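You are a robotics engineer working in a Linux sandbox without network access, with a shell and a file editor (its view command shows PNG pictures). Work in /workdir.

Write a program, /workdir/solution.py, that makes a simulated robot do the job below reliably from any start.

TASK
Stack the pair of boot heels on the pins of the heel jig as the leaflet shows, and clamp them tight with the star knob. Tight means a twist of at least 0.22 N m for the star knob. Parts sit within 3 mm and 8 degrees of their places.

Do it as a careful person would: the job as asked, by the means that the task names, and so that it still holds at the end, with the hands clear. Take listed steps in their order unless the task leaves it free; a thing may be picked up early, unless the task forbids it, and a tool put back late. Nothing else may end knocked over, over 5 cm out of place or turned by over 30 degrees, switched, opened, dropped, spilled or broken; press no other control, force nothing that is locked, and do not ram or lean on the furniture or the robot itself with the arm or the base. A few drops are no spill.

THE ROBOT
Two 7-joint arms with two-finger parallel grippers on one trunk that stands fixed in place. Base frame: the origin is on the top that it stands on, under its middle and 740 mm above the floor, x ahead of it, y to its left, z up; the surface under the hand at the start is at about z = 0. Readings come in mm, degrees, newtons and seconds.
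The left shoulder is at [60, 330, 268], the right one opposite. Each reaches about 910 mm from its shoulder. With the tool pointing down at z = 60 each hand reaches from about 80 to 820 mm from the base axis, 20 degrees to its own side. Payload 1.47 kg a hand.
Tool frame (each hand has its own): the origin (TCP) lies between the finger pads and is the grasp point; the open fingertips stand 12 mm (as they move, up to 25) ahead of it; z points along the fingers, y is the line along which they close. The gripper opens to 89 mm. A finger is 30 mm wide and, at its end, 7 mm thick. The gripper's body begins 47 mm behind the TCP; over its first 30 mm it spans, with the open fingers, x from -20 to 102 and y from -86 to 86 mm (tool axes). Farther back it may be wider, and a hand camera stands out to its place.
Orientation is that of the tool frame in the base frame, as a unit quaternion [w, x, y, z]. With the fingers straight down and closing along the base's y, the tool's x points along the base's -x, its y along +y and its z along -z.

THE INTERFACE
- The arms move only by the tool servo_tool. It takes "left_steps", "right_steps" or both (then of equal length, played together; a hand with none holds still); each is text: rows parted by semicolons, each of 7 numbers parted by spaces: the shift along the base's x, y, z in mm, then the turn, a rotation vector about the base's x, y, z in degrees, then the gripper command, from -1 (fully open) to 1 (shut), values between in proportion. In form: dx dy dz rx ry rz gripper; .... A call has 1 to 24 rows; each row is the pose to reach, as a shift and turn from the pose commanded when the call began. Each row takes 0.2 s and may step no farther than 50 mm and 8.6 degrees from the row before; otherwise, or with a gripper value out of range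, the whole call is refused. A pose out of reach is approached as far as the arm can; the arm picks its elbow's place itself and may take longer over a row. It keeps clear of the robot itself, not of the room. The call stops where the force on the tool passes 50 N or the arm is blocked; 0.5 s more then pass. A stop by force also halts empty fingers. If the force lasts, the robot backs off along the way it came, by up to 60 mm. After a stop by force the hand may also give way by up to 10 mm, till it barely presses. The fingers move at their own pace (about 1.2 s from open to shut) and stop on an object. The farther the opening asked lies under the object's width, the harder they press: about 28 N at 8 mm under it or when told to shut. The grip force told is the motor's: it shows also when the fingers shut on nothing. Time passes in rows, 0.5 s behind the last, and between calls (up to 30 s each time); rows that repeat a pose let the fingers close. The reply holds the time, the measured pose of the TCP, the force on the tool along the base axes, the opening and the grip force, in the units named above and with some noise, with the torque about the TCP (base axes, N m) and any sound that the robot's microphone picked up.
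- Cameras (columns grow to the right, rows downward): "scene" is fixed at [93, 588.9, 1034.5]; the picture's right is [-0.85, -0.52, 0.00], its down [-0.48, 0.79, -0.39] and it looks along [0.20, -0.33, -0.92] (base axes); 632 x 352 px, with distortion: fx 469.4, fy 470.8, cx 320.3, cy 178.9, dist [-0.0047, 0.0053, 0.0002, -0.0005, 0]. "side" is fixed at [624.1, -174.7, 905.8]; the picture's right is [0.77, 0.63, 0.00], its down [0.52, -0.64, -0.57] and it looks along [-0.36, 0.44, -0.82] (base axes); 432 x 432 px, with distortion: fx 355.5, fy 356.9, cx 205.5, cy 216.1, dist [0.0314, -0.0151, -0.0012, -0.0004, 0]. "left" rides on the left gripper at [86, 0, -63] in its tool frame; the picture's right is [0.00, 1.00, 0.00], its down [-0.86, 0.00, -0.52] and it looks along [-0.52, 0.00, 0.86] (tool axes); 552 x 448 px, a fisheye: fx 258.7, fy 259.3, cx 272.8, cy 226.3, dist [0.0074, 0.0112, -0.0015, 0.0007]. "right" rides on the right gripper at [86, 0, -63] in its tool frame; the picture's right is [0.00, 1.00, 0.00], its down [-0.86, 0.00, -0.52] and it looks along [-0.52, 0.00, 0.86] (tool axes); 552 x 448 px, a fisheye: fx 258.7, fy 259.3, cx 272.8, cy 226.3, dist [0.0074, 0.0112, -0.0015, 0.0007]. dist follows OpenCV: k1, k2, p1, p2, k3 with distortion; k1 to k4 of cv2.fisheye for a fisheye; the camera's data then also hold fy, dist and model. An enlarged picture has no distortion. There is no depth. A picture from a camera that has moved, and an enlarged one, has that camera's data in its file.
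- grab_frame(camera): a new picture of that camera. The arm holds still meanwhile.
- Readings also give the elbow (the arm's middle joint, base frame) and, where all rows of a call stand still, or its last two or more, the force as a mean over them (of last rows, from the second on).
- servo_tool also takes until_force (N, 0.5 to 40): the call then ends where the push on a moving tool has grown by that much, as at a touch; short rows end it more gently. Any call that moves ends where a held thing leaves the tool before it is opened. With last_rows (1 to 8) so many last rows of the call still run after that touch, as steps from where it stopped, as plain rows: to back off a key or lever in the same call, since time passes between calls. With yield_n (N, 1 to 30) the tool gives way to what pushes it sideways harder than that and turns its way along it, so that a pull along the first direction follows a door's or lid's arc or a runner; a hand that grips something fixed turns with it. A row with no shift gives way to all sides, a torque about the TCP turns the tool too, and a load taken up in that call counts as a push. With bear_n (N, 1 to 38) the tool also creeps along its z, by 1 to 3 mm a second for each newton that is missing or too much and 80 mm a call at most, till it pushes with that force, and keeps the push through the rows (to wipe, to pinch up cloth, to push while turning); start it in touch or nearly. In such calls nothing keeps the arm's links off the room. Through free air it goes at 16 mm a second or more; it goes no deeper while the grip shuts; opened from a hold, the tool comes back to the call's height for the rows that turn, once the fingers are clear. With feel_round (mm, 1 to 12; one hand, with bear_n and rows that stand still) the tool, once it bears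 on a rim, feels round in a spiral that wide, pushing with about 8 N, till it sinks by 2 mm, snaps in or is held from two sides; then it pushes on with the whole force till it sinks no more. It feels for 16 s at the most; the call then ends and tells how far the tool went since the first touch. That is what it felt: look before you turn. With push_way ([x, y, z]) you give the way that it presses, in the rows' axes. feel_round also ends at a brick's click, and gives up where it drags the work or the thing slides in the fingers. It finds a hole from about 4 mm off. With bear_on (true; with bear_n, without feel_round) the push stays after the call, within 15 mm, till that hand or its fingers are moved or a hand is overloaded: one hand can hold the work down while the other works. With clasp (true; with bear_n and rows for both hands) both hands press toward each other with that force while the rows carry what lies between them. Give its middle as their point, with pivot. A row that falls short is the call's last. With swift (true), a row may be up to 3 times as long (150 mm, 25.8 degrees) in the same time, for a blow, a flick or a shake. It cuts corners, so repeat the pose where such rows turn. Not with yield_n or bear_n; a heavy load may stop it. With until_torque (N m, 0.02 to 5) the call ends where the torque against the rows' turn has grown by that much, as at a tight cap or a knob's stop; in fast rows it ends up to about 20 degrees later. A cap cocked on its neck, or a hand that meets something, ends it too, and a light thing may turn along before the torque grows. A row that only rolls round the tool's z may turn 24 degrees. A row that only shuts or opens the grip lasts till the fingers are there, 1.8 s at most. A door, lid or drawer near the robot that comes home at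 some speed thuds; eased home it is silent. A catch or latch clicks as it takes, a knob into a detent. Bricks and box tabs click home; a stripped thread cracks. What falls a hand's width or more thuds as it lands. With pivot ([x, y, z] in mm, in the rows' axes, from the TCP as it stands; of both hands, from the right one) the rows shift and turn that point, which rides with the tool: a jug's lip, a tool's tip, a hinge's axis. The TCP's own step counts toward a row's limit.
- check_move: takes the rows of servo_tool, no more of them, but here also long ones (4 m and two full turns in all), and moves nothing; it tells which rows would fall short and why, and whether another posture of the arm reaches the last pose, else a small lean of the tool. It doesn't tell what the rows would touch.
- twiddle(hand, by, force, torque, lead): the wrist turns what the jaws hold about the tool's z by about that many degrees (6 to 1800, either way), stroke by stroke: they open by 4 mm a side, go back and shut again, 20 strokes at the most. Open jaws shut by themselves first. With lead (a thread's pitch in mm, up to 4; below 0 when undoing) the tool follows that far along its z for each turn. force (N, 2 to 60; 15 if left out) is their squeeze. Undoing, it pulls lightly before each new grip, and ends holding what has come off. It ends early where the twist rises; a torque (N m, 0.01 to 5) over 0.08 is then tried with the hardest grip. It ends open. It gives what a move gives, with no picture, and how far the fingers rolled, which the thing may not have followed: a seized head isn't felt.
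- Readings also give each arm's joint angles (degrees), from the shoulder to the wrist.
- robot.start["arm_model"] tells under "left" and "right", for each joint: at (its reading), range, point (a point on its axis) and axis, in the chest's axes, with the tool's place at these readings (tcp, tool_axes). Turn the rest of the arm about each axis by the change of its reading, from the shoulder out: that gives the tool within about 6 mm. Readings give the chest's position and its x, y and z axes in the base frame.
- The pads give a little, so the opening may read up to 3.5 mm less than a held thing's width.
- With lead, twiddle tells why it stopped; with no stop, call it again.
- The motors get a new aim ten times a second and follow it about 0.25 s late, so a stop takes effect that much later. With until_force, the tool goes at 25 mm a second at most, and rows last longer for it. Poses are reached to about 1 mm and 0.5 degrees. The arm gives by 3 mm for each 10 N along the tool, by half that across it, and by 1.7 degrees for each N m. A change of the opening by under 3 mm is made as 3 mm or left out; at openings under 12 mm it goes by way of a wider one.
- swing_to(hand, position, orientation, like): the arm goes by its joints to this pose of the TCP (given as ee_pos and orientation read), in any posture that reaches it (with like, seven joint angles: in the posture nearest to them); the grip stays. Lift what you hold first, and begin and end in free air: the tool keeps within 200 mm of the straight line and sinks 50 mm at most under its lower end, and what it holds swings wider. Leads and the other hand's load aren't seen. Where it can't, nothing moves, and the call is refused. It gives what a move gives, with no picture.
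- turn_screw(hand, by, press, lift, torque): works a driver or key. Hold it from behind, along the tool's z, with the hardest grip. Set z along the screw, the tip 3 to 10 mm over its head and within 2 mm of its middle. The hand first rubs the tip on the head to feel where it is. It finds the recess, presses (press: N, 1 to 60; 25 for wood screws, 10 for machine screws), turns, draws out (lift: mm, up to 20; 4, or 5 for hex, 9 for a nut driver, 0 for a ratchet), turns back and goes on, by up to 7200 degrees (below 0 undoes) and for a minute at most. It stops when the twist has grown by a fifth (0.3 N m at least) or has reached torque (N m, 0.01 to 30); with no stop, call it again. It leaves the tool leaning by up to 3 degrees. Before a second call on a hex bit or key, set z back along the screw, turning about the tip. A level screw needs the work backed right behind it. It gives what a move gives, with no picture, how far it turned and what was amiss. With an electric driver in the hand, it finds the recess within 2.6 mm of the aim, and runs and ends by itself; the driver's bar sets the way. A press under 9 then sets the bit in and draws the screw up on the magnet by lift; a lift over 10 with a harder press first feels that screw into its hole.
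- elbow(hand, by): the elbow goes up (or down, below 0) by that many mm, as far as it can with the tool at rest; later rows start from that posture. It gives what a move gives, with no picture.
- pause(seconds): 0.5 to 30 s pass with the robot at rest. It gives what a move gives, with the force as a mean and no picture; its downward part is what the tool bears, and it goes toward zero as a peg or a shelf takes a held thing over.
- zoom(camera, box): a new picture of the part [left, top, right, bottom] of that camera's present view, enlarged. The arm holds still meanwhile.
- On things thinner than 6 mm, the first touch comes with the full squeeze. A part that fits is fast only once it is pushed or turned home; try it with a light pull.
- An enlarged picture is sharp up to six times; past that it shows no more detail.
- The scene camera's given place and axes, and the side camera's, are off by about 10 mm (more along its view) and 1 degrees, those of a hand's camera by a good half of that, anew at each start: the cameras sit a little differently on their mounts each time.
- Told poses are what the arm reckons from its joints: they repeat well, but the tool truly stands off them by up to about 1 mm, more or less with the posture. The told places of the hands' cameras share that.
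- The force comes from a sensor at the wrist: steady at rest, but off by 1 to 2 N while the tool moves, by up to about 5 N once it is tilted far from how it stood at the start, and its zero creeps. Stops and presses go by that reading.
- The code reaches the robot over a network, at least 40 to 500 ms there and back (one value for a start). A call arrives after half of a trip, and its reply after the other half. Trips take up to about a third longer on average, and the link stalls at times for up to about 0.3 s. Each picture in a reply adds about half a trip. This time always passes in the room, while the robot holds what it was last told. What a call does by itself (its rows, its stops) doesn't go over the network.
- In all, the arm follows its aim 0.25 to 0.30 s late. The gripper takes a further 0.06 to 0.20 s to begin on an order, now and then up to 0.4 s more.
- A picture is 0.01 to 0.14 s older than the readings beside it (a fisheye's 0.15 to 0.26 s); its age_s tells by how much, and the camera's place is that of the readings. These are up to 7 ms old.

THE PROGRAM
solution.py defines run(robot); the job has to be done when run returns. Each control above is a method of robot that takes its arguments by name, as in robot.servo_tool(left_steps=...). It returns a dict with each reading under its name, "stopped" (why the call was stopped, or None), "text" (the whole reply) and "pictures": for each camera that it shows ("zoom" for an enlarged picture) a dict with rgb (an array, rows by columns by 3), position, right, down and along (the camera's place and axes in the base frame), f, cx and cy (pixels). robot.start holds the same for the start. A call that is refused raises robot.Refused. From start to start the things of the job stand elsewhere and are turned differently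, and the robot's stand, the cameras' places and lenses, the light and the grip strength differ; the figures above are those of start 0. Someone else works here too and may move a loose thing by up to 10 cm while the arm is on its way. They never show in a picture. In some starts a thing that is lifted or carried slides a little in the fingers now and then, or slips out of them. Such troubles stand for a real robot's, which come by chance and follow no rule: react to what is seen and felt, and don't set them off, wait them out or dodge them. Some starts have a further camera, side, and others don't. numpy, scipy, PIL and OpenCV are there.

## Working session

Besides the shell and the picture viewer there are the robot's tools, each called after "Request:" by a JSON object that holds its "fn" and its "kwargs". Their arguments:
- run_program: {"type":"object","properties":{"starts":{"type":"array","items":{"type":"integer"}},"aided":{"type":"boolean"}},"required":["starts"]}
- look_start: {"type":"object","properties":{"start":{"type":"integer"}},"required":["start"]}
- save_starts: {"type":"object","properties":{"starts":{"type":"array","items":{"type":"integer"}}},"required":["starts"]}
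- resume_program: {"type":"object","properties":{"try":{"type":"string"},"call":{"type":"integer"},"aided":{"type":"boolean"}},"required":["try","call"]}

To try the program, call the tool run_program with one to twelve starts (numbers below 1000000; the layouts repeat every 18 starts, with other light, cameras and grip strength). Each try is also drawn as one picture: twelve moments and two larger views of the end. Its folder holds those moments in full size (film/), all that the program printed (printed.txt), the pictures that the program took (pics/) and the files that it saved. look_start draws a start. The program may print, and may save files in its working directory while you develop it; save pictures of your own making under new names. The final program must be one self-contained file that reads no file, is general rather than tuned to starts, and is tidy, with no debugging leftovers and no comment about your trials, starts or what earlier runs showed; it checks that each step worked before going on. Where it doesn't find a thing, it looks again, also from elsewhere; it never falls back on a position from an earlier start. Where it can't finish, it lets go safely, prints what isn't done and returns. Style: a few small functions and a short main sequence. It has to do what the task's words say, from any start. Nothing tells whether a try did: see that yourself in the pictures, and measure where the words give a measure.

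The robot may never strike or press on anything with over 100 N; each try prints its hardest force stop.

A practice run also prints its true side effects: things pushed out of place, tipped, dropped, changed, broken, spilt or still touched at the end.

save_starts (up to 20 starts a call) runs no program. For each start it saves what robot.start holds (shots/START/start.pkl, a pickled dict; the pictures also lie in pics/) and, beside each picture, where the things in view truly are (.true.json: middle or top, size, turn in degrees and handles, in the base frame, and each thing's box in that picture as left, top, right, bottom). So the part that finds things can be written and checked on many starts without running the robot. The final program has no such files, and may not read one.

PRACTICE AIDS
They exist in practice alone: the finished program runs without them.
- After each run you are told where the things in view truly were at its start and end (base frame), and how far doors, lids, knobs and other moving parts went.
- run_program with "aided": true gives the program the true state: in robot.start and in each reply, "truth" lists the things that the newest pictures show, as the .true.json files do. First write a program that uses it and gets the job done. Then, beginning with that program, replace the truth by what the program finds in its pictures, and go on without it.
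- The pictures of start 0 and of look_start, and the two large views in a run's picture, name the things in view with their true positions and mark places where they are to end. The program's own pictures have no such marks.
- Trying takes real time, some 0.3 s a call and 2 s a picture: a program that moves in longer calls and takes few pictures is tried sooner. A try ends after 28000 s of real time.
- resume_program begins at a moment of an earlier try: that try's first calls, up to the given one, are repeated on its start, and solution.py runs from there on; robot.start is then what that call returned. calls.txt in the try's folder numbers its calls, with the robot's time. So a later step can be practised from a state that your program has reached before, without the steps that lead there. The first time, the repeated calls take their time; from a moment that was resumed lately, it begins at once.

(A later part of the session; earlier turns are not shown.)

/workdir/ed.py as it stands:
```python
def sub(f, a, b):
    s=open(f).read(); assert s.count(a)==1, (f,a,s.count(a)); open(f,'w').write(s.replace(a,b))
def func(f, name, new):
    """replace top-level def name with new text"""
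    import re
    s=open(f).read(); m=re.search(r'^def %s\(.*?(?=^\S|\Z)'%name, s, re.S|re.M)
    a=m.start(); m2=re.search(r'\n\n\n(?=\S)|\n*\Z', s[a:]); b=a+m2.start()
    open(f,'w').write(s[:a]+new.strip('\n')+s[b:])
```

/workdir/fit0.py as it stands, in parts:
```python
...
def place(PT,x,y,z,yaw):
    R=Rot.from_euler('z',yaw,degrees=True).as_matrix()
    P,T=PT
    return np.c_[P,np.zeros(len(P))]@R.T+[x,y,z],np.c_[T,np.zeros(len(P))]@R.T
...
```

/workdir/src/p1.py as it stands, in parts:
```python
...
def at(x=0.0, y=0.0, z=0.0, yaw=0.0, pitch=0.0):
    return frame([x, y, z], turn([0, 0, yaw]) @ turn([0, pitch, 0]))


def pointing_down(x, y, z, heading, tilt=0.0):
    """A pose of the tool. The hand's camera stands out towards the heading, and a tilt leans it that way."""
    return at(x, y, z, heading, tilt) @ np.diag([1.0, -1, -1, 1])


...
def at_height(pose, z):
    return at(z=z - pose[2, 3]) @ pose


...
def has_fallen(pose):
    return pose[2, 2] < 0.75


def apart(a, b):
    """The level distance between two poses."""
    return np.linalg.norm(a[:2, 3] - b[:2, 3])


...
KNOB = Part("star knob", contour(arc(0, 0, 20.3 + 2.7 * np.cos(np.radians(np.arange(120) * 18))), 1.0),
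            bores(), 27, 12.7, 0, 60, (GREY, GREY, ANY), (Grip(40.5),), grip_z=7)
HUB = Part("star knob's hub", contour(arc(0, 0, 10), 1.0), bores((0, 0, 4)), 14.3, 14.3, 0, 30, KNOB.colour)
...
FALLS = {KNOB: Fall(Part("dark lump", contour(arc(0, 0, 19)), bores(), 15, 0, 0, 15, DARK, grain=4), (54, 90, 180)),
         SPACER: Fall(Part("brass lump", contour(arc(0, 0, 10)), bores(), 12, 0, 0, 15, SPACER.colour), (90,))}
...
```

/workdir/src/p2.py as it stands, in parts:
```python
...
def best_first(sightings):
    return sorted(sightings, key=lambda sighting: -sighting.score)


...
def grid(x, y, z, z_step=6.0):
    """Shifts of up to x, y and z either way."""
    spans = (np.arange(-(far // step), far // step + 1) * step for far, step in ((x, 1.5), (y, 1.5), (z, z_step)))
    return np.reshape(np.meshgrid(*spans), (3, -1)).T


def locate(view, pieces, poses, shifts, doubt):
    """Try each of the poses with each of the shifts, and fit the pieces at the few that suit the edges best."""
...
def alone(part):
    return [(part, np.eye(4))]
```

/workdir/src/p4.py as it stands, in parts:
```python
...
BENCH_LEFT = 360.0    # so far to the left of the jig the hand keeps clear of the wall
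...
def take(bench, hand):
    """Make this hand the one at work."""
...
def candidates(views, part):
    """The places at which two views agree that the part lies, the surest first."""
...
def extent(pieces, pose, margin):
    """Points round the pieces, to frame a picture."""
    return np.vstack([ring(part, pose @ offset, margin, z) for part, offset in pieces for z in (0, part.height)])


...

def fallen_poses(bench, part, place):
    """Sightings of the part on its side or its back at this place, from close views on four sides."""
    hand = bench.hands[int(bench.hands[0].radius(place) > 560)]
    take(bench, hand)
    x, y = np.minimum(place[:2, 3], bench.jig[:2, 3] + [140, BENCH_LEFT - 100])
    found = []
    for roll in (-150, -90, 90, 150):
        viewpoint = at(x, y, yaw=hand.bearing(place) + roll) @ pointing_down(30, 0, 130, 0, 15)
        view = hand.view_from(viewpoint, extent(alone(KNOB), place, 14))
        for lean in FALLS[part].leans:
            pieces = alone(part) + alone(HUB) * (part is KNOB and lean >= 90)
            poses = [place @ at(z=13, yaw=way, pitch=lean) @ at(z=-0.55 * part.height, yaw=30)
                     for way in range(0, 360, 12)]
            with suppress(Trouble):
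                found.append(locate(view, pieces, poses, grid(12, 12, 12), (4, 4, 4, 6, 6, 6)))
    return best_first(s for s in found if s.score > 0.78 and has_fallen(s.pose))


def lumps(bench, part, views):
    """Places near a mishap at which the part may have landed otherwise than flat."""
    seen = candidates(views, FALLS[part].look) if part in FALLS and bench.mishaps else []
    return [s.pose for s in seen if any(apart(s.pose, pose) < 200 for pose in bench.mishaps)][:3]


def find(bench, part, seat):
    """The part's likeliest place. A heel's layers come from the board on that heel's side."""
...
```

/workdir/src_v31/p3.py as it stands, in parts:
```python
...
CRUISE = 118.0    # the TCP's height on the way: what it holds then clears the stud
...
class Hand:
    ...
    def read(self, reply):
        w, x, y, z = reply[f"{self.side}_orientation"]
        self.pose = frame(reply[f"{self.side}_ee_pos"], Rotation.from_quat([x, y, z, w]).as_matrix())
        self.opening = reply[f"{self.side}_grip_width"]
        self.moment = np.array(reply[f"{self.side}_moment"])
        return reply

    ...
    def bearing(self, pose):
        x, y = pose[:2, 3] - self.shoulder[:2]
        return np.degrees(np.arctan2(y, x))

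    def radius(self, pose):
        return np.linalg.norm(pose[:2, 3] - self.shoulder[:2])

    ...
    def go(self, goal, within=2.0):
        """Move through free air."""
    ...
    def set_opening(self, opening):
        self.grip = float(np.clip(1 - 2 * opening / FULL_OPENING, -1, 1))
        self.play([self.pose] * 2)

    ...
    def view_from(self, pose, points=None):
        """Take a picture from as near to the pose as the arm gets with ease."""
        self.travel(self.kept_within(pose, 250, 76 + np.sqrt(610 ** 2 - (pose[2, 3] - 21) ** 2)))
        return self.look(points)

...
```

```bash
cd /workdir && cat src/p5.py; cat src/dbg.py src/fall.py src/drop.py; cat sm.sh fl.sh
```

```text
# ---------------------------------------------------------------- choosing a grip

Plan = namedtuple("Plan", "cost hand width hold seat")    # hold: the tool's pose in the part's frame


def holds(part, grip, tilts=(0, 6, 12, 17, 21, 26)):
    """The tool's poses on the part for this grip: every heading that suits it, upright or tilted."""
    return [pointing_down(grip.x, 0, part.grip_z + 15 * np.sin(np.radians(tilt)), grip.heading + heading, tilt)
            @ at(z=-fingertip(grip.width)) for heading in np.arange(0, 360, min(part.symmetry, 180)) for tilt in tilts]


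def clears_stud(tool, width):
    """Whether the fingers, at this pose in the jig's frame, can let go without touching the stud."""
    stud = carry(np.linalg.inv(tool), [[0, 0, z] for z in np.linspace(JIG_TOP, STUD_TOP, 12)])
    boxes = np.array(finger_boxes(width + 6, margin=0))
    outside = np.maximum(boxes.min(1) - stud[:, None], stud[:, None] - boxes.max(1)).clip(0)
    return np.linalg.norm(outside, axis=-1).min() > 4.5


def crowding(seen, part, width, hold):
    """The share of the room beside the part, where the fingers go, that shows edges of other things."""
    view = seen.view
    edges = np.linalg.norm(edge_field(view.image, 1.0), axis=2)
    outline = view.pixels(extent(alone(part), seen.pose, 5))
    cv2.fillConvexPoly(edges, cv2.convexHull(outline.round().astype(np.int32)), 0)
    room = [[x, side * (width / 2 + y), 5] for x in range(-18, 19, 3) for y in range(0, 25, 3) for side in (-1, 1)]
    return (sample(edges, view.pixels(carry(seen.pose @ levelled(hold, 0), room))) > 0.5).mean()


def hazards(bench, tool, width):
    """What speaks against a pose of the tool: the stud, the leaflet, which leans back, the columns, past failures."""
    if carry(tool, CAMERA)[:, 2].min() < 35 or not clears_stud(np.linalg.inv(bench.jig) @ tool, width):
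        return np.inf
    corners = carry(tool, np.vstack([*finger_boxes(width + 12, margin=0), CAMERA, WRIST]))
    cost = max(0, (corners[:, 0] - 0.55 * corners[:, 2]).max() - bench.jig[0, 3] - 150)
    cost += sum(max(0, 235 - hand.radius(tool @ at(*WRIST))) for hand in bench.hands)
    alike = [abs(wrap(yaw_of(tool) - yaw_of(other), 180)) < 20 and apart(tool, other) < 18 for other in bench.failed]
    return cost + 150 * sum(alike)


def drawbacks(bench, part, seen, grip, hold):
    """What speaks against a hold: hazards, tilt, and things that lie close by."""
    tool = seen.pose @ hold
    cost = hazards(bench, tool, grip.width)
    cost += 100 * (grip != part.grips[0]) + (lean_of(hold) + lean_of(tool)) * (0.5 if part in LIFTS else 1.5)
    return cost + (20 * (abs(yaw_of(hold)) > 135) if part in LIFTS else 200 * crowding(seen, part, grip.width, hold))


def plans(bench, part, seen, seat):
    """All the ways to bring the part to its seat."""
    found = []
    for grip, hold in ((grip, hold) for grip in part.grips for hold in holds(part, grip)):
        tool, cost = seen.pose @ hold, drawbacks(bench, part, seen, grip, hold)
        seats = [seat @ at(yaw=yaw) for yaw in np.arange(0, 360, part.symmetry)]
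        seats = [pose for pose in seats if clears_stud(pose @ hold, grip.width)]
        for hand in bench.hands:
            usable = [pose for pose in seats if hand.reaches(bench.jig @ pose @ hold)]
            if usable and cost < np.inf and hand.reaches(tool) and hand.reaches(at_height(tool, CRUISE)):
                best = min(usable, key=lambda pose: abs(hand.roll(bench.jig @ pose @ hold)))
                roll = abs(hand.roll(tool)) + abs(hand.roll(bench.jig @ best @ hold))
                found.append(Plan(cost + roll / 60 + 19 * (hand.side == "left"), hand, grip.width, hold, best))
    return found


def fallen_holds(part, pose):
    """The width to grip and the tool's poses that take a fallen part, with the camera on the side of its top."""
    if pose[2, 2] < -0.7:    # the knob on its back: by its hub, to be tipped over any two of its lobes
        width, point = np.ptp(HUB.rim[:, 0]), carry(pose, [0, 0, 6])
        ways = product(yaw_of(pose) + np.arange(30, 390, 60), [26])
    else:
        width, point = np.ptp(part.rim[:, 0]), carry(pose, [0, 0, part.height - part.wall / 2]) - [0, 0, 6]
        ways = product([np.degrees(np.arctan2(pose[1, 2], pose[0, 2]))], [0, -20])
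    return width, [pointing_down(*point, heading, tilt) @ at(z=-fingertip(width)) for heading, tilt in ways]


def turning_plans(bench, part, pose):
    """All the ways to turn a fallen part towards upright and set it down where it lies."""
    (width, takings), found = fallen_holds(part, pose), []
    for hand, taking, heading in product(bench.hands, takings, range(0, 360, 45)):
        putting = pointing_down(*pose[:2, 3], 8, heading, -54) @ at(z=-fingertip(width))
        cost = sum(hazards(bench, tool, width) + abs(hand.roll(tool)) / 20 for tool in (taking, putting))
        cost += lean_of(taking) + max(0, 170 - carry(putting, WRIST)[0]) + 19 * (hand.side == "left")
        if cost < np.inf and all(hand.reaches(at(z=up) @ tool) for tool in (taking, putting) for up in (0, 90)):
            hold = np.linalg.inv(pose) @ taking
            found.append(Plan(cost, hand, width, hold, np.linalg.inv(bench.jig) @ putting @ np.linalg.inv(hold)))
    return found


def choose(bench, part, pose, options):
    """The best of the plans that the arm can follow; its hand is then at work, open and above the part."""
    for plan in sorted(options, key=lambda plan: plan.cost):
        take(bench, plan.hand)
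        if plan.hand.can_get_to(pose @ plan.hold):
            plan.hand.travel(pose @ plan.hold)
            plan.hand.set_opening(plan.width + 12)
            return plan
    raise Trouble(f"the {part.name} is out of reach")


# ---------------------------------------------------------------- taking and placing

def grasp(part, pose, plan):
    """Close the fingers on the part; gives its pose in the tool's frame.

    The fingertips move ahead as they shut, so the hand feels for the ground below its hold and draws back."""
    hand, hold = plan.hand, plan.hold
    above = at(z=part.height + 10 - hold[2, 3] + fingertip(plan.width)) @ hold
    hand.go(at_height(pose @ above, CRUISE))
    if hand.feel(pose @ above, force=6) > 3:
        raise Trouble(f"something is in the way above the {part.name}")
    pose = examine(hand, part, pose, 3)
    hand.go(pose @ above, within=0.6)
    if hand.feel(pose @ at(z=-3) @ hold, force=5) + part.grip_z > part.height - 1:
        raise Trouble(f"something is in the way beside the {part.name}")
    hand.go(at(*3 * pose[:3, 2]) @ hand.pose)
    hand.set_opening(0)
    hand.source = hand.pose
    if abs(hand.opening - plan.width) > 4:
        raise Trouble(f"the fingers missed the {part.name}")
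    return np.linalg.inv(hand.pose) @ pose


def turn_up(bench, part, pose):
    """Take a fallen part, turn it towards upright as far as the hand can lean, and set it down again."""
    plan = choose(bench, part, pose, turning_plans(bench, part, pose))
    hand, taking, putting = plan.hand, pose @ plan.hold, bench.jig @ plan.seat @ plan.hold
    bench.failed.append(taking)
    if hand.feel(taking, force=5) > 6:
        raise Trouble(f"something is in the way beside the {part.name}")
    hand.set_opening(0)
    hand.source, bench.failed[-1] = hand.pose, putting
    hand.travel(putting)
    if hand.feel(putting, force=4) > 35:
        raise Trouble(f"the {part.name} could not be set down")
    let_go(hand)
    bench.failed.clear()
    bench.rejected.clear()


def fetch(bench, part, seat):
    """Find the part and take it; gives the plan and the part's pose in the tool's frame."""
    seen = find(bench, part, seat)
    if has_fallen(seen.pose):
        turn_up(bench, part, seen.pose)
        raise Trouble(f"the {part.name} had fallen over")
    bench.rejected.append(seen.pose)
    for reach in (12, 6):    # a part that turns out to lie tipped needs a second plan
        plan = choose(bench, part, seen.pose, plans(bench, part, seen, seat))
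        seen = seen._replace(pose=examine(plan.hand, part, seen.pose, reach))
        if lean_of(seen.pose) < 1:
            break
    bench.rejected.pop()
    bench.failed.append(seen.pose @ plan.hold)
    held = grasp(part, seen.pose, plan)
    bench.failed.pop()
    return plan, held


def let_go(hand):
    hand.set_opening(hand.opening + 7)
    hand.go(at_height(hand.pose, max(CRUISE, hand.pose[2, 3])))


def put_back(hand):
    """Set down what the hand still holds where it took it, and get clear."""
    hand.read(hand.robot.pause(seconds=1.5))
    if hand.grip == 1 and hand.opening > 3 and gap(hand.pose, hand.source) > 3:
        with suppress(Trouble):
            hand.travel(hand.source)
            hand.feel(hand.source, force=8)
    with suppress(Trouble):
        let_go(hand)


def look_in_hand(hand, part, held):
    """The part's pose in the tool's frame: it may have slid, and rubber is narrower in the grip."""
    view, tips = hand.look(extent(alone(part), hand.pose @ held, 12)), at(z=fingertip(hand.opening) - 6)
    doubt = (3, 3, 3, 4, 4, 2, *part.give * held[1, :2])
    poses = [hand.pose @ tips @ at(pitch=pitch) @ np.linalg.inv(tips) @ held for pitch in range(-12, 13, 3)]
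    slid = locate(view, alone(part), poses, grid(9, 0, 7.5, 1.5) @ hand.pose[:3, :3].T, doubt)
    seen = best_first([fit(view, alone(part), hand.pose @ held, doubt), slid])[0]
    if seen.score < 0.5:
        raise Trouble(f"the {part.name} does not show between the fingers")
    return np.linalg.inv(hand.pose) @ seen.pose


def sight_jig(bench, hand):
    """The jig's pose as the camera sees it from here, which takes the arm's own error out."""
    pieces = bench.uppermost()
    seen = fit(hand.look(extent(pieces, hand.jig, 6)), pieces, hand.jig, (2, 2, 2, 0.3, 0.3, 1))
    return levelled(seen.pose, seen.pose[2, 3]) if seen.score > 0.5 else hand.jig


def lowered(hand, held, pose):
    """The tool's pose that sets the part down at pose, or as low as the fingertips allow."""
    tool = pose @ np.linalg.inv(held)
    tips = carry(tool, [[x, 0, fingertip(hand.opening)] for x in (-15, 15)])[:, 2].min()
    return at(z=max(0, pose[2, 3] + 0.6 - tips)) @ tool


def thread_on(bench, hand, part, held, seat):
    """Lower the part over the pins or the stud, down to its seat."""
    entry = PIN_TOP if part in LIFTS else STUD_TOP
    caught = PIN_TOP + 4 if part is PLATE else entry - 3
    over = hand.jig @ seat @ np.linalg.inv(held)
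    hand.travel(next((at(x) @ over for x in (-90, 90) if part is PLATE and hand.reaches(at(x) @ over)), over))
    jig = sight_jig(bench, hand)
    hand.travel(over)
    for _ in range(3):
        hand.go(jig @ at_height(seat, entry + 12) @ np.linalg.inv(held))
        held = look_in_hand(hand, part, held)
        if not clears_stud(seat @ np.linalg.inv(held), hand.opening):
            raise Trouble(f"the {part.name} has slid in the fingers")
        hand.go(jig @ at_height(seat, entry + 3) @ np.linalg.inv(held), within=0.3)
        hand.feel(lowered(hand, held, jig @ seat), force=8)
        if (np.linalg.inv(jig) @ hand.pose @ held)[2, 3] > caught and hand.opening > 3:
            hand.play([hand.pose] * 2, bear_n=8, feel_round=4, push_way=[0, 0, -1])
        if (np.linalg.inv(jig) @ hand.pose @ held)[2, 3] < caught:
            return
    raise Trouble(f"the {part.name} does not go down")


def is_seated(part, plan):
    """Whether the part shows in its seat, from where the hand let go or else from a second place."""
    hand, pose = plan.hand, plan.hand.jig @ plan.seat
    for viewpoint in (pose @ plan.hold, hand.jig @ pointing_down(-20, plan.seat[1, 3], 150, 0)):
        hand.travel(viewpoint)
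        view = hand.look(extent(alone(part), pose, 8))
        seen = fit(view, alone(part), pose, (1, 1, 1, 0.5, 0.5, 2, *part.give * plan.hold[:2, 1]))
        in_place = apart(seen.pose, pose) < 2.5 and abs(seen.pose[2, 3] - pose[2, 3]) < 3
        itself = has_colour(view, part, seen.pose, table_colour(hand.first_view))    # and not the layer below
        if seen.score > 0.6 and in_place and itself and stands_out(view, part, seen.pose):
            return True
    return False


def stack(bench, part, seat):
    """Bring the part to its seat; after a mishap, look for it anew. Gives the plan that did it."""
    bench.rejected, bench.failed, bench.mishaps, plan = [], [], [], None
    for _ in range(12):
        try:
            plan, held = fetch(bench, part, seat)
            thread_on(bench, plan.hand, part, held, plan.seat)
            let_go(plan.hand)
        except Missing:
            raise
        except Trouble as trouble:
            print(f"Looking again: {trouble}.")
            bench.mishaps.append(bench.at_work.pose)
            put_back(bench.at_work)
        if plan and plan.hand is bench.at_work and is_seated(part, plan):
            bench.placed.append((part, plan.seat))
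            return plan
        bench.views.clear()
    raise Trouble(f"the {part.name} could not be put in its place")


# ---------------------------------------------------------------- clamping

def tighten(hand):
    """Turn the knob on in small steps till it resists enough; tells whether it does."""
    unloaded, twists = hand.moment[2], []
    hand.set_opening(0)
    while len(twists) < 5 or np.median(twists[-5:]) < TIGHT and len(twists) < 25:
        hand.play([hand.pose @ at(yaw=1.5)] * 3, until_torque=0.8)
        twists.append(hand.moment[2] - unloaded)
    hand.set_opening(hand.opening + 20)
    return np.median(twists[-5:]) >= TIGHT


def clamp(plan):
    """Screw the knob, which sits on the stud, down onto the spacer till it is tight."""
    hand, grip = plan.hand, KNOB.grips[0]
    yaw = yaw_of(examine(hand, KNOB, hand.jig @ plan.seat, 3)) - yaw_of(hand.jig)
    knob = hand.jig @ at(z=plan.seat[2, 3], yaw=yaw)
    hold = min(holds(KNOB, grip, tilts=[0]), key=lambda hold: abs(hand.roll(knob @ hold)))
    hand.set_opening(grip.width + 20)
    hand.travel(knob @ hold)
    hand.feel(knob @ hold, force=6)
    for _ in range(7):
        reply = hand.read(hand.robot.twiddle(hand=hand.side, by=1800, lead=PITCH, torque=TIGHT))
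        if reply["stopped"] and tighten(hand):
            break
    else:
        raise Trouble("the star knob did not come tight")
    yaw = yaw_of(np.linalg.inv(hand.jig) @ hand.pose @ np.linalg.inv(hold))
    let_go(hand)
    if not is_seated(KNOB, plan._replace(hold=hold, seat=at(z=SPACER_TOP, yaw=yaw))):
        raise Trouble("the star knob is stiff, but does not show down on the spacer")


def run(robot):
    bench = Bench(robot)
    steps, z = [], JIG_TOP
    for part in LIFTS:
        steps += [(part, at(0, y, z)) for y in HEEL_Y.values()]
        z += part.height
    steps += [(PLATE, at(z=z, yaw=90)), (SPACER, at(z=z + PLATE.height)), (KNOB, at(z=STUD_TOP - LEAD_IN))]
    try:
        find_jig(bench)
        for part, seat in steps:
            plan = stack(bench, part, seat)
        clamp(plan)
        print("Both heels are stacked and clamped tight.")
    except (Trouble, robot.Refused) as trouble:
        undone = [f"put on the {part.name}" for part, _ in steps[len(bench.placed):]] + ["tighten the star knob"]
        print(f"Stopped: {trouble}. Still to do: {', '.join(undone)}.")
    with suppress(Trouble, robot.Refused):
        put_back(bench.at_work)
        bench.at_work.park()


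# ---- debugging hooks
import pickle, traceback, io
np.set_printoptions(precision=2, suppress=True, linewidth=220)
_LOG, _OUT, _T = [], open('dbg.txt', 'w'), [0.0, 0]
_E, _M = [0], []
def _p(*a):
    print('%3d %5.0f' % (_T[1], _T[0]), *a, file=_OUT, flush=True)
def _d(a, b):
    d = np.linalg.inv(a) @ b
    return np.r_[d[:3, 3], Rotation.from_matrix(d[:3, :3]).as_rotvec(degrees=True)]
def _wrap(name, after):
    f = globals()[name]
    def g(*a, **k):
        try:
            r = f(*a, **k)
        except Trouble as t:
            _p('  !!', name, t); raise
        after(r, *a, **k); return r
    globals()[name] = g
def _fit(r, view, pieces, pose, doubt, **k):
    im = np.ascontiguousarray(view.lens['rgb'][:, :, ::-1]); pts = visible_edges(view, pieces, r.pose)[0]
    for q in view.pixels(carry(r.pose, pts)): cv2.circle(im, (int(q[0] * 4), int(q[1] * 4)), 3, (0, 255, 0), -1, cv2.LINE_AA, 2)
    cv2.putText(im, '%d %s %.2f' % (_T[1], pieces[0][0].name[:6], r.score), (4, 30), 0, 1, (0, 255, 255), 2)
    if _LOG and _LOG[-1][0] == _T[1] and _LOG[-1][8] > r.score: return
    if _LOG and _LOG[-1][0] == _T[1]: _LOG.pop()
    cv2.imwrite('fit_%03d.jpg' % _T[1], im)
    _LOG.append((_T[1], pieces[0][0].name, dict(view.lens, rgb=cv2.imencode('.png', view.lens['rgb'])[1]), view.mount.copy(), view.tool, view.opening, pose, r.pose, r.score))
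    _T.append(r.score)
_wrap('fit', _fit)
_wrap('calibrate', lambda r, h, *a: _p('cal', h.side, h.mount, h.jig[:2, 3], round(yaw_of(h.jig), 2)))
_wrap('survey', lambda r, b: _p('survey', list(b.views)))
_wrap('find', lambda r, b, part, *a: _p('FIND', part.name, '%.2f' % r.score, r.pose[:3, 3], round(yaw_of(r.pose))))
_wrap('choose', lambda r, b, part, pose, *a: _p('  plan', r.hand.side, 'cost %.0f' % r.cost, 'w', r.width, 'head', round(yaw_of(pose @ r.hold)), 'tilt', round(lean_of(r.hold)), 'seat', round(yaw_of(r.seat @ r.hold))))
_wrap('examine', lambda r, h, part, pose, reach: _p('  exam %.2f' % _T[-1], r[:3, 3], _d(pose, r), 'lean %.0f' % lean_of(r)))
_wrap('sight_jig', lambda r, b, h: _p('  jig %.2f' % _T[-1], _d(h.jig, r)))
_wrap('is_seated', lambda r, part, plan: _p('  seated', r, '%.2f' % _T[-1], _d(plan.hand.jig @ plan.seat, _LOG[-1][7])))
_wrap('tighten', lambda r, h: _p('  TWIST', r, np.array(_M[-30:])[::-1][:next(k for k, m in enumerate(_M[::-1]) if m > 50)][::-1]))
_wrap('fetch', lambda *a: 0)
_wrap('turn_up', lambda r, b, *a: _p('  TURNED'))
_wrap('fallen_poses', lambda r, b, part, place: _p('  FALLEN?', place[:3, 3], [('%.2f L%.0f w%.0f' % (s.score, np.degrees(np.arccos(s.pose[2, 2])), np.degrees(np.arctan2(s.pose[1, 2], s.pose[0, 2])))) for s in r[:4]]))
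_wrap('thread_on', lambda *a: 0)
_wrap('clamp', lambda *a: _p('DONE'))
_wrap('grasp', lambda r, part, pose, plan: _p('  grasp w', plan.hand.opening))
_wrap('look_in_hand', lambda r, h, part, held: _p('  inhand %.2f' % _T[-1], _d(held, r), 'w', h.opening))
_feel, _read = Hand.feel, Hand.read
def _rd(self, reply):
    self.last = reply; _T[0] = reply['time_s']
    if 'strokes' in reply: _M.append(99)
    _M.append(reply[self.side + '_moment'][2])
    if 'strokes' in reply: _p('    twiddle', reply['fingers rolled'], reply[self.side + '_ee_pos'])
    _E[0] = max(_E[0], reply['left_elbow'][1])
    if reply['stopped']: _p('    stopped:', reply['stopped'][:150])
    for k in reply:
        if 'sound' in k or 'heard' in k: _p('    ', k, reply[k])
    return _read(self, reply)
def _fl(self, goal, *a, **k):
    r = _feel(self, goal, *a, **k); _p('  feel left', self.pose[:3, 3] - goal[:3, 3], 'F', np.array(self.last[self.side + '_ft_force'])); return r
Hand.read, Hand.feel = _rd, _fl
_run = run
class _Count:
    def __init__(s, r): s._r = r
    def __getattr__(s, n):
        f = getattr(s._r, n)
        if n in ('start', 'Refused'): return f
        def g(**k):
            _T[1] += 1
            try: return f(**k)
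            except s._r.Refused as e:
                _p('    refused', n, str(e)[:200]); raise
        return g
def run(robot):
    try:
        _run(_Count(robot))
    except Exception:
        _p(traceback.format_exc()); print(traceback.format_exc()[-300:])
    _p('END max left elbow', _E[0])
    pickle.dump(_LOG, open('fits.pkl', 'wb'))


_RNG = np.random.default_rng()
_TRUE = {}
_rd0 = Hand.read
class _Watch:
    def __init__(s, r): s._r = r
    def __getattr__(s, n):
        f = getattr(s._r, n)
        if n in ('start', 'Refused'): return f
        def g(**k):
            r = f(**k); t = r.get('truth') or []
            t = t['things'] if isinstance(t, dict) else t
            for x in t:
                if x['name'] in ('heel leaflet', 'wooden block', 'press plate'):
                    if x['name'] in _TRUE and np.abs(np.subtract(_TRUE[x['name']], x['centre'])).max() > 2: _p('MOVED', x['name'], _TRUE[x['name']], x['centre'])
                    _TRUE[x['name']] = x['centre']
            return r
        return g
_FROM = [0]
def thread_on(bench, hand, part, held, seat, _real=thread_on):
    if _FROM[0] == 0: return _real(bench, hand, part, held, seat)
    _FROM[0] -= 1
    _p('GOT', part.name); bench.rejected.clear(); bench.failed.clear(); bench.mishaps.clear()
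    hand.go(at_height(hand.pose, CRUISE))
    way = hand.route(hand.pose, at_height(hand.jig @ seat @ np.linalg.inv(held), CRUISE), step=15)
    goal = way[_RNG.integers(max(1, len(way) // 2))]
    hand.travel(goal)
    with suppress(Trouble): hand.go(pointing_down(*goal[:2, 3], 112, hand.bearing(goal) + _RNG.uniform(-60, 60), -_RNG.uniform(10, 50) - 20 * (part is SPACER)))
    _p('DROP', part.name, (hand.pose @ held)[:3, 3])
    hand.set_opening(hand.opening + 8)
    raise Trouble('test drop')
def _run(robot):
    bench = Bench(_Watch(robot)); find_jig(bench)
    for part in (KNOB, SPACER):
        for k in range(3 if part is KNOB else 2):
            try:
                _FROM[0] = 1; bench.rejected, bench.failed = [], []
                for _ in range(10):
                    try:
                        plan, held = fetch(bench, part, at(z=60)); thread_on(bench, plan.hand, part, held, plan.seat)
                    except Missing: raise
                    except Trouble as t:
                        _p('again', t); bench.mishaps.append(bench.at_work.pose); put_back(bench.at_work); bench.views.clear()
                        if str(t) == 'test drop': break
                else: raise Trouble('gave up')
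            except Trouble as t:
                _p('FAILED', t); put_back(bench.at_work); bench.views.clear(); break


_RNG = np.random.default_rng()
_DROPPED = []
_thread = thread_on
def thread_on(bench, hand, part, held, seat):
    key = len(bench.placed)
    if part not in LIFTS and _DROPPED.count(key) < 2:
        _DROPPED.append(key)
        mode = _RNG.choice(['rise', 'rise', 'way', 'over'])
        if mode == 'rise':
            hand.go(at(z=_RNG.uniform(50, 90)) @ hand.pose)
        else:
            over = at_height(hand.jig @ seat @ np.linalg.inv(held), CRUISE)
            hand.go(at_height(hand.pose, CRUISE))
            way = hand.route(hand.pose, over, step=15)
            hand.go(way[_RNG.integers(len(way))] if mode == 'way' else at(*_RNG.normal(0, 3, 2)) @ over)
        _p('DROP', part.name, mode, (hand.pose @ held)[:3, 3])
        hand.set_opening(hand.opening + 8)
        raise Trouble('test drop')
    return _thread(bench, hand, part, held, seat)
for d in runs/$1_start*; do echo "== $d"; grep -E '!!|stopped|refused|Trace|Error|cal |TWIST|seated False|DROP|lean [1-9]|DONE|END|sound|heard' $d/dbg.txt | grep -v 'rose to the torque' | cut -c1-${2:-150}; done
for d in runs/$1; do echo "== $d"; grep -E 'DROP|FALLEN|again|GOT|FAILED|MOVED|Trace|Error|50 N|blocked|END|refused|w (19|23|45)\.' $d/dbg.txt | grep -vE 'test drop|!!' | sed -E 's/ +/ /g; s/stopped: stopped in/stop/; s/; the commanded.*//; s/(brass|star) //g; s/again the (knob|spacer) had fallen over/turned/; s/^ ?([0-9]+) [0-9]+/\1/; s/([0-9])\.[0-9]*([] ])/\1\2/g; s/, .0 L.*//; s/ w [0-9]+ / /; s/ tilt [0-9]+//' | cut -c1-${2:-90} | tr '\n' '|'; echo; done
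```

```bash
cd /workdir && sh fl.sh '035_*' 120; ls runs/035_*start12* | head -30; ls runs | tail -8
```

```text
== runs/035_start12
43 GOT knob|47 DROP knob [ 418 -191 82]|73 FALLEN? [ 244 -275 0 ] []|85 FALLEN? [ 268 -286 9] []|118 FALLEN? [ 244 -275 0 ] []|130 FALLEN? [ 268 -286 9] []|159 FALLEN? [ 520 -246 0 ] []|172 FALLEN? [ 250 -273 17] []|197 FALLEN? [ 520 -246 0 ] []|210 FALLEN? [ 250 -273 17] []|239 FALLEN? [ 520 -242 0 ] []|252 FALLEN? [ 250 -273 17] []|277 FALLEN? [ 520 -242 0 ] []|290 FALLEN? [ 250 -273 17] []|312 FALLEN? [ 244 -275 0 ] []|324 FALLEN? [ 275 -281 43] []|324 FAILED the knob was not found|357 again the spacer is not where it was seen|381 FALLEN? [ 315 -403 39] []|393 FALLEN? [ 260 -447 17] []|405 FALLEN? [ 315 -492 39] []|423 FALLEN? [ 315 -403 39] []|435 FALLEN? [ 260 -447 17] []|447 FALLEN? [ 315 -492 39] []|462 again the spacer is not where it was seen|486 FALLEN? [ 315 -402 43] []|498 FALLEN? [ 260 -445 21] []|510 FALLEN? [ 315 -490 43] []|528 FALLEN? [ 315 -402 43] []|540 FALLEN? [ 260 -445 21] []|552 FALLEN? [ 315 -490 43] []|567 again the spacer is not where it was seen|591 FALLEN? [ 315 -402 42] []|603 FALLEN? [ 261 -446 21] []|615 FALLEN? [ 312 -495 19] []|633 FALLEN? [ 315 -402 42] []|645 FALLEN? [ 261 -446 21] []|657 FALLEN? [ 312 -495 19] []|679 FALLEN? [ 314 -402 42] []|691 FALLEN? [ 260 -445 20] []|703 FALLEN? [ 314 -490 42] []|721 FALLEN? [ 314 -402 42] []|733 FALLEN? [ 260 -445 20] []|745 FALLEN? [ 314 -490 42] []|767 FALLEN? [ 315 -402 43] []|779 FALLEN? [ 261 -445 21 ] []|791 FALLEN? [ 315 -490 43] []|809 FALLEN? [ 315 -402 43] []|821 FALLEN? [ 261 -445 21 ] []|833 FALLEN? [ 315 -490 43] []|855 FALLEN? [ 316 -402 43] []|867 FALLEN? [ 262 -445 21] []|879 FALLEN? [ 313 -494 19] []|879 FAILED the spacer was not found|881 END max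 left elbow 420.0|
== runs/035_start16
44 GOT knob|48 DROP knob [ 425 -108 82]|141 GOT knob|146 DROP knob [457 -61 73]|207 again something is in the way beside the knob|273 GOT knob|278 DROP knob [499 -92 86 ]|308 grasp w 23.8|308 GOT spacer|311 DROP spacer [286 -47 99]|338 again something is in the way beside the spacer|341 stop row 2 (right hand): the force on the tool passed its limit at 50 N (the readings are from after the stop)|368 grasp w 23.0|368 GOT spacer|371 DROP spacer [305 -10 87]|375 END max left elbow 344.9|
== runs/035_start3
42 GOT knob|45 DROP knob [ 376 -108 92]|95 again the knob is not where it was seen|119 FALLEN? [ 396 -110 0 ] ['0 L55 w-65'|128 plan left cost 20 head -65 seat -45|133 again the knob could not be set down|162 FALLEN? [ 384 -112 0 ] ['0 L54 w-69'|170 plan left cost 22 head -69 seat -90|177 turned|203 GOT knob|206 DROP knob [383 -72 76 ]|271 FALLEN? [452 -64 0 ] ['0 L180 w-32'|276 plan right cost 31 head 131 seat 45|286 turned|347 FAILED the knob was not found|389 grasp w 23.7|389 GOT spacer|394 DROP spacer [435 -81 91]|433 again something is in the way above the spacer|465 grasp w 23.2|465 GOT spacer|469 DROP spacer [419 -40 94]|473 END max left elbow 345.0|
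== runs/035_start8
41 GOT knob|44 DROP knob [200 -1 84]|70 FALLEN? [84 45 0 ] ['0 L54 w-167'|76 plan right cost 28 head -167 seat 135|83 turned|118 GOT knob|121 DROP knob [195 -0 87]|142 refused swing_to it found no way there; nothing moved|146 again the right arm fell short|165 refused swing_to it found no way there; nothing moved|169 again the right arm fell short|198 refused swing_to it found no way there; nothing moved|202 again the right arm fell short|221 refused swing_to it found no way there; nothing moved|225 again the right arm fell short|244 refused swing_to it found no way there; nothing moved|248 again the right arm fell short|277 refused swing_to it found no way there; nothing moved|281 again the right arm fell short|300 refused swing_to it found no way there; nothing moved|304 again the right arm fell short|323 refused swing_to it found no way there; nothing moved|327 again the right arm fell short|356 refused swing_to it found no way there; nothing moved|360 again the right arm fell short|379 refused swing_to it found no way there; nothing moved|383 again the right arm fell short|385 FAILED gave up|432 GOT spacer|437 DROP spacer [ 375 -204 95]|477 GOT spacer|482 DROP spacer [ 409 -213 93 ]|486 END max left elbow 310.0|
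calls.txt
dbg.txt
film
film.png
fit_014.jpg
fit_017.jpg
fit_020.jpg
fit_023.jpg
fit_026.jpg
fit_033.jpg
fit_037.jpg
fit_064.jpg
fit_067.jpg
fit_070.jpg
fit_073.jpg
fit_076.jpg
fit_079.jpg
fit_082.jpg
fit_085.jpg
fit_089.jpg
fit_092.jpg
fit_095.jpg
fit_098.jpg
fit_101.jpg
fit_109.jpg
fit_112.jpg
fit_115.jpg
fit_118.jpg
fit_121.jpg
fit_124.jpg
033_start5
033_start9
034_start3
034_start5
035_start12
035_start16
035_start3
035_start8
```

```bash
cd /workdir && ls runs/035_start12 | tr '\n' ' ' | cut -c1-1500; echo; sed -n 1,40p runs/035_start12/dbg.txt | cut -c1-160; cat mont.py
```

```text
calls.txt dbg.txt film film.png fit_014.jpg fit_017.jpg fit_020.jpg fit_023.jpg fit_026.jpg fit_033.jpg fit_037.jpg fit_064.jpg fit_067.jpg fit_070.jpg fit_073.jpg fit_076.jpg fit_079.jpg fit_082.jpg fit_085.jpg fit_089.jpg fit_092.jpg fit_095.jpg fit_098.jpg fit_101.jpg fit_109.jpg fit_112.jpg fit_115.jpg fit_118.jpg fit_121.jpg fit_124.jpg fit_127.jpg fit_130.jpg fit_144.jpg fit_149.jpg fit_154.jpg fit_159.jpg fit_163.jpg fit_166.jpg fit_169.jpg fit_172.jpg fit_182.jpg fit_187.jpg fit_192.jpg fit_197.jpg fit_201.jpg fit_204.jpg fit_207.jpg fit_210.jpg fit_224.jpg fit_229.jpg fit_234.jpg fit_239.jpg fit_243.jpg fit_246.jpg fit_249.jpg fit_252.jpg fit_262.jpg fit_267.jpg fit_272.jpg fit_277.jpg fit_281.jpg fit_284.jpg fit_287.jpg fit_290.jpg fit_303.jpg fit_306.jpg fit_309.jpg fit_312.jpg fit_315.jpg fit_318.jpg fit_321.jpg fit_324.jpg fit_357.jpg fit_372.jpg fit_375.jpg fit_378.jpg fit_381.jpg fit_384.jpg fit_387.jpg fit_390.jpg fit_393.jpg fit_396.jpg fit_399.jpg fit_402.jpg fit_405.jpg fit_414.jpg fit_417.jpg fit_420.jpg fit_423.jpg fit_426.jpg fit_429.jpg fit_432.jpg fit_435.jpg fit_438.jpg fit_441.jpg fit_444.jpg fit_447.jpg fit_462.jpg fit_477.jpg fit_480.jpg fit_483.jpg fit_486.jpg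 fit_489.jpg fit_492.jpg fit_495.jpg fit_498.jpg fit_501.jpg fit_504.jpg fit_507.jpg fit_510.jpg fit_519.jpg fit_522.jpg fit_525.jpg fit_528.jpg fit_531.jpg fit_534.jpg fit_537.jpg fit_540.jpg fit_543.jpg fit_546.jpg fit_549.jpg fit_552.jpg fit_567.jpg fit_582.jpg fit_585.jpg fit_588.jpg fit_

 11    25 survey ['right']
 26    51 cal right [ -1.28  -1.42 -14.45   0.29  -0.32  -0.06] [318.69 -11.17] -0.08
 26    51 FIND star knob 0.81 [ 472.   -321.63    0.  ] 39
 31    61   plan right cost 36 w 40.5 head -141 tilt 0 seat 60
 33    62   exam 0.97 [ 474.79 -322.53    0.28] [ 1.59 -2.46  0.28  0.    0.   -2.7 ] lean 0
 35    68   feel left [-0.79  0.33 -0.4 ] F [ 0.1 -0.4  0.3]
 37    69   exam 0.95 [ 474.83 -322.45   -0.4 ] [ 0.08  0.03 -0.69  0.    0.   -0.12] lean 0
 41    76   feel left [ 0.37 -0.95 -0.02] F [0.3 0.  0. ]
 43    79   grasp w 40.3
 43    79 GOT star knob
 47    90 DROP star knob [ 418.04 -191.97   82.56]
 48    92 again test drop
 61   116 survey ['right']
 73   142   FALLEN? [ 244.   -275.51    0.  ] []
 85   174   FALLEN? [ 268.75 -286.11    9.79] []
101   202 cal left [-2.02  0.63  2.88 -0.3   0.09 -0.25] [317.61 -10.54] 0.06
105   210 survey ['right', 'left']
118   240   FALLEN? [ 244.   -275.51    0.  ] []
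130   274   FALLEN? [ 268.75 -286.11    9.79] []
140   297 survey ['right']
159   332   FALLEN? [ 520.   -246.51    0.  ] []
172   365   FALLEN? [ 250.79 -273.43   17.36] []
177   378 survey ['right', 'left']
197   417   FALLEN? [ 520.   -246.51    0.  ] []
210   449   FALLEN? [ 250.79 -273.43   17.36] []
220   472 survey ['right']
239   509   FALLEN? [ 520.  -242.4    0. ] []
252   538   FALLEN? [ 250.25 -273.58   17.45] []
257   551 survey ['right', 'left']
277   586   FALLEN? [ 520.  -242.4    0. ] []
290   615   FALLEN? [ 250.25 -273.58   17.45] []
300   637 survey ['right']
312   663   FALLEN? [ 244.   -275.85    0.  ] []
324   694   FALLEN? [ 275.02 -281.41   43.15] []
324   694   !! find the star knob was not found
324   694   !! fetch the star knob was not found
324   694 FAILED the star knob was not found
336   720 survey ['right']
341   731 survey ['right', 'left']
352   752 survey ['right']
import sys,cv2,numpy as np
def mont(files,out,cols=3,rot=False,h=None):
    ims=[cv2.imread(f) if isinstance(f,str) else f for f in files]
    if rot: ims=[i[::-1,::-1] for i in ims]
    if h: ims=[cv2.resize(i,(int(i.shape[1]*h/i.shape[0]),h),interpolation=cv2.INTER_AREA if h<i.shape[0] else cv2.INTER_CUBIC) for i in ims]
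    H=max(i.shape[0] for i in ims);W=max(i.shape[1] for i in ims)
    rows=(len(ims)+cols-1)//cols
    M=np.zeros((rows*H,cols*W,3),np.uint8)
    for k,i in enumerate(ims):
        M[k//cols*H:k//cols*H+i.shape[0],k%cols*W:k%cols*W+i.shape[1]]=i
        if isinstance(files[k],str): cv2.putText(M,files[k].split('/')[-1][:-4],(k%cols*W+3,k//cols*H+14),0,0.5,(0,255,255),1)
    cv2.imwrite(out,M)
if __name__=='__main__':
    mont(sys.argv[5:],sys.argv[1],int(sys.argv[2]),sys.argv[3]=='r',int(sys.argv[4]) or None)
```

```bash
cd /workdir && d=runs/035_start12; python mont.py v/m.png 4 n 340 $d/fit_144.jpg $d/fit_149.jpg $d/fit_154.jpg $d/fit_159.jpg $d/fit_064.jpg $d/fit_067.jpg $d/fit_357.jpg $d/fit_462.jpg
```

```text
(no output)
```

View /workdir/v/m.png

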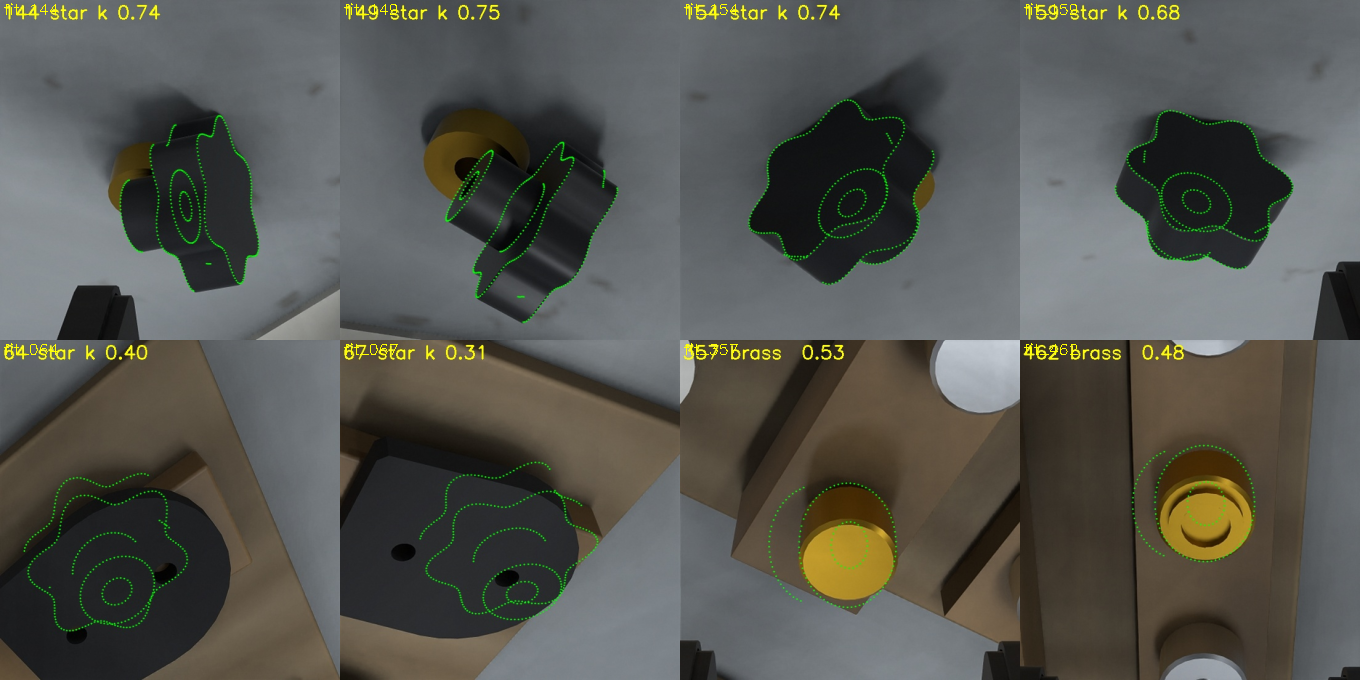

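```bash
cd /workdir && d=runs/035_start16; awk '$1>=308 && $1<=372' $d/dbg.txt | cut -c1-170; grep -E '^ *(33[3-9]|34[0-3])\b' $d/calls.txt | cut -c1-330
```

```text
308   512   grasp w 23.8
308   512 GOT brass spacer
311   519 DROP brass spacer [286.13 -47.27  99.02]
312   521 again test drop
325   543 survey ['right']
325   543 FIND brass spacer 0.75 [289.32 -29.44  12.59] 15
328   551   plan right cost 46 w 24 head 75 tilt 0 seat 60
330   552   exam 0.97 [289.55 -30.59  11.02] [-0.08 -1.17 -1.57  0.    0.   -0.84] lean 0
331   556   feel left [-0.15  0.59  0.23] F [ 0.9  0.2 -0.1]
333   558   exam 0.98 [289.54 -30.51  11.43] [ 0.01  0.08  0.41  0.    0.   -3.92] lean 0
338   563     stopped: stopped in row 3 (right hand): the force on the tool changed by as much as was asked; the commanded pose now lies on the row's line, as far along a
338   563   feel left [ 0.46  1.11 21.92] F [ 2.1  3.1 -6. ]
338   563   !! grasp something is in the way beside the brass spacer
338   563   !! fetch something is in the way beside the brass spacer
338   563 again something is in the way beside the brass spacer
341   568     stopped: stopped in row 2 (right hand): the force on the tool passed its limit at 50 N (the readings are from after the stop); the commanded pose is now the
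352   585 survey ['right']
352   585 FIND brass spacer 0.78 [289.44 -30.52  13.46] 15
355   590   plan right cost 51 w 24 head -15 tilt 0 seat 60
357   591   exam 0.96 [289.34 -30.17  10.93] [-0.01  0.36 -2.53  0.    0.    4.14] lean 0
359   596   feel left [-0.14 -0.03 -0.17] F [ 0.9  0.  -0.2]
361   598   exam 1.00 [289.58 -30.36  11.44] [ 0.17 -0.26  0.51  0.    0.   -4.95] lean 0
366   604     stopped: stopped in row 6 (right hand): the force on the tool changed by as much as was asked; the commanded pose now lies on the row's line, as far along a
366   604   feel left [0.22 0.56 2.22] F [ 0.8 -0.1  0.2]
368   607   grasp w 23.0
368   607 GOT brass spacer
371   614 DROP brass spacer [305.55 -10.47  87.38]
372   615 again test drop
333 557.6 s zoom
334 558.9 s servo_tool
335 559.9 s servo_tool
336 561.0 s servo_tool
337 562.1 s servo_tool
338 563.2 s servo_tool
339 565.3 s pause
340 566.6 s servo_tool
341 567.5 s servo_tool
342 568.7 s servo_tool
343 571.7 s swing_to
```

```bash
cd /workdir && python - <<'E'
from ed import *
func('src/p3.py' if 'def fallen_poses' in open('src/p3.py').read() else 'src/p4.py','fallen_poses','''def fallen_poses(bench, part, place):
    """Sightings of the part on its side or its back at this place, from close views on four sides."""
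    hand = bench.hands[int(bench.hands[0].radius(place) > 560)]
    take(bench, hand)
    x, y = np.minimum(place[:2, 3], bench.jig[:2, 3] + [140, BENCH_LEFT - 100])
    views, found = [], []
    for roll in (-150, -90, 90, 150):
        viewpoint = at(x, y, yaw=hand.bearing(place) + roll) @ pointing_down(30, 0, 130, 0, 15)
        with suppress(Trouble):
            views.append(hand.view_from(viewpoint, extent(alone(KNOB), place, 14)))
    for view, lean in product(views, FALLS[part].leans):
        pieces = alone(part) + alone(HUB) * (part is KNOB and lean >= 90)
        poses = [place @ at(z=13, yaw=way, pitch=lean) @ at(z=-0.55 * part.height, yaw=30) for way in range(0, 360, 12)]
        with suppress(Trouble):
            found.append(locate(view, pieces, poses, grid(15, 15, 12), (4, 4, 4, 6, 6, 6)))
    return best_first(s for s in found if s.score > 0.7 and has_fallen(s.pose))
''')
func('src/p4.py','lumps','''def lumps(bench, part, views):
    """Places at or near a mishap where the part may have landed otherwise than flat."""
    if part not in FALLS or not bench.mishaps:
        return []
    near = [s.pose for s in candidates(views, FALLS[part].look) if any(apart(s.pose, m) < 200 for m in bench.mishaps)]
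    return near[:3] + [at(*bench.mishaps[-1][:2, 3])]
''')
sub('src/p5.py','''    hand.set_opening(hand.opening + 7)
    hand.go(at_height(hand.pose, max(CRUISE, hand.pose[2, 3])))''','''    if hand.grip == 1:
        hand.set_opening(hand.opening + 7)
    hand.go(at_height(hand.pose, max(CRUISE, hand.pose[2, 3])))''')
E
sh mk.sh dbg drop; awk 'length>120' src/p[1-5].py; grep -n "def fallen_poses" -A22 src/p4.py
```

```text
133:def fallen_poses(bench, part, place):
134-    """Sightings of the part on its side or its back at this place, from close views on four sides."""
135-    hand = bench.hands[int(bench.hands[0].radius(place) > 560)]
136-    take(bench, hand)
137-    x, y = np.minimum(place[:2, 3], bench.jig[:2, 3] + [140, BENCH_LEFT - 100])
138-    views, found = [], []
139-    for roll in (-150, -90, 90, 150):
140-        viewpoint = at(x, y, yaw=hand.bearing(place) + roll) @ pointing_down(30, 0, 130, 0, 15)
141-        with suppress(Trouble):
142-            views.append(hand.view_from(viewpoint, extent(alone(KNOB), place, 14)))
143-    for view, lean in product(views, FALLS[part].leans):
144-        pieces = alone(part) + alone(HUB) * (part is KNOB and lean >= 90)
145-        poses = [place @ at(z=13, yaw=way, pitch=lean) @ at(z=-0.55 * part.height, yaw=30) for way in range(0, 360, 12)]
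146-        with suppress(Trouble):
147-            found.append(locate(view, pieces, poses, grid(15, 15, 12), (4, 4, 4, 6, 6, 6)))
148-    return best_first(s for s in found if s.score > 0.7 and has_fallen(s.pose))
149-
150-
151-def lumps(bench, part, views):
152-    """Places at or near a mishap where the part may have landed otherwise than flat."""
153-    if part not in FALLS or not bench.mishaps:
154-        return []
155-    near = [s.pose for s in candidates(views, FALLS[part].look) if any(apart(s.pose, m) < 200 for m in bench.mishaps)]
```

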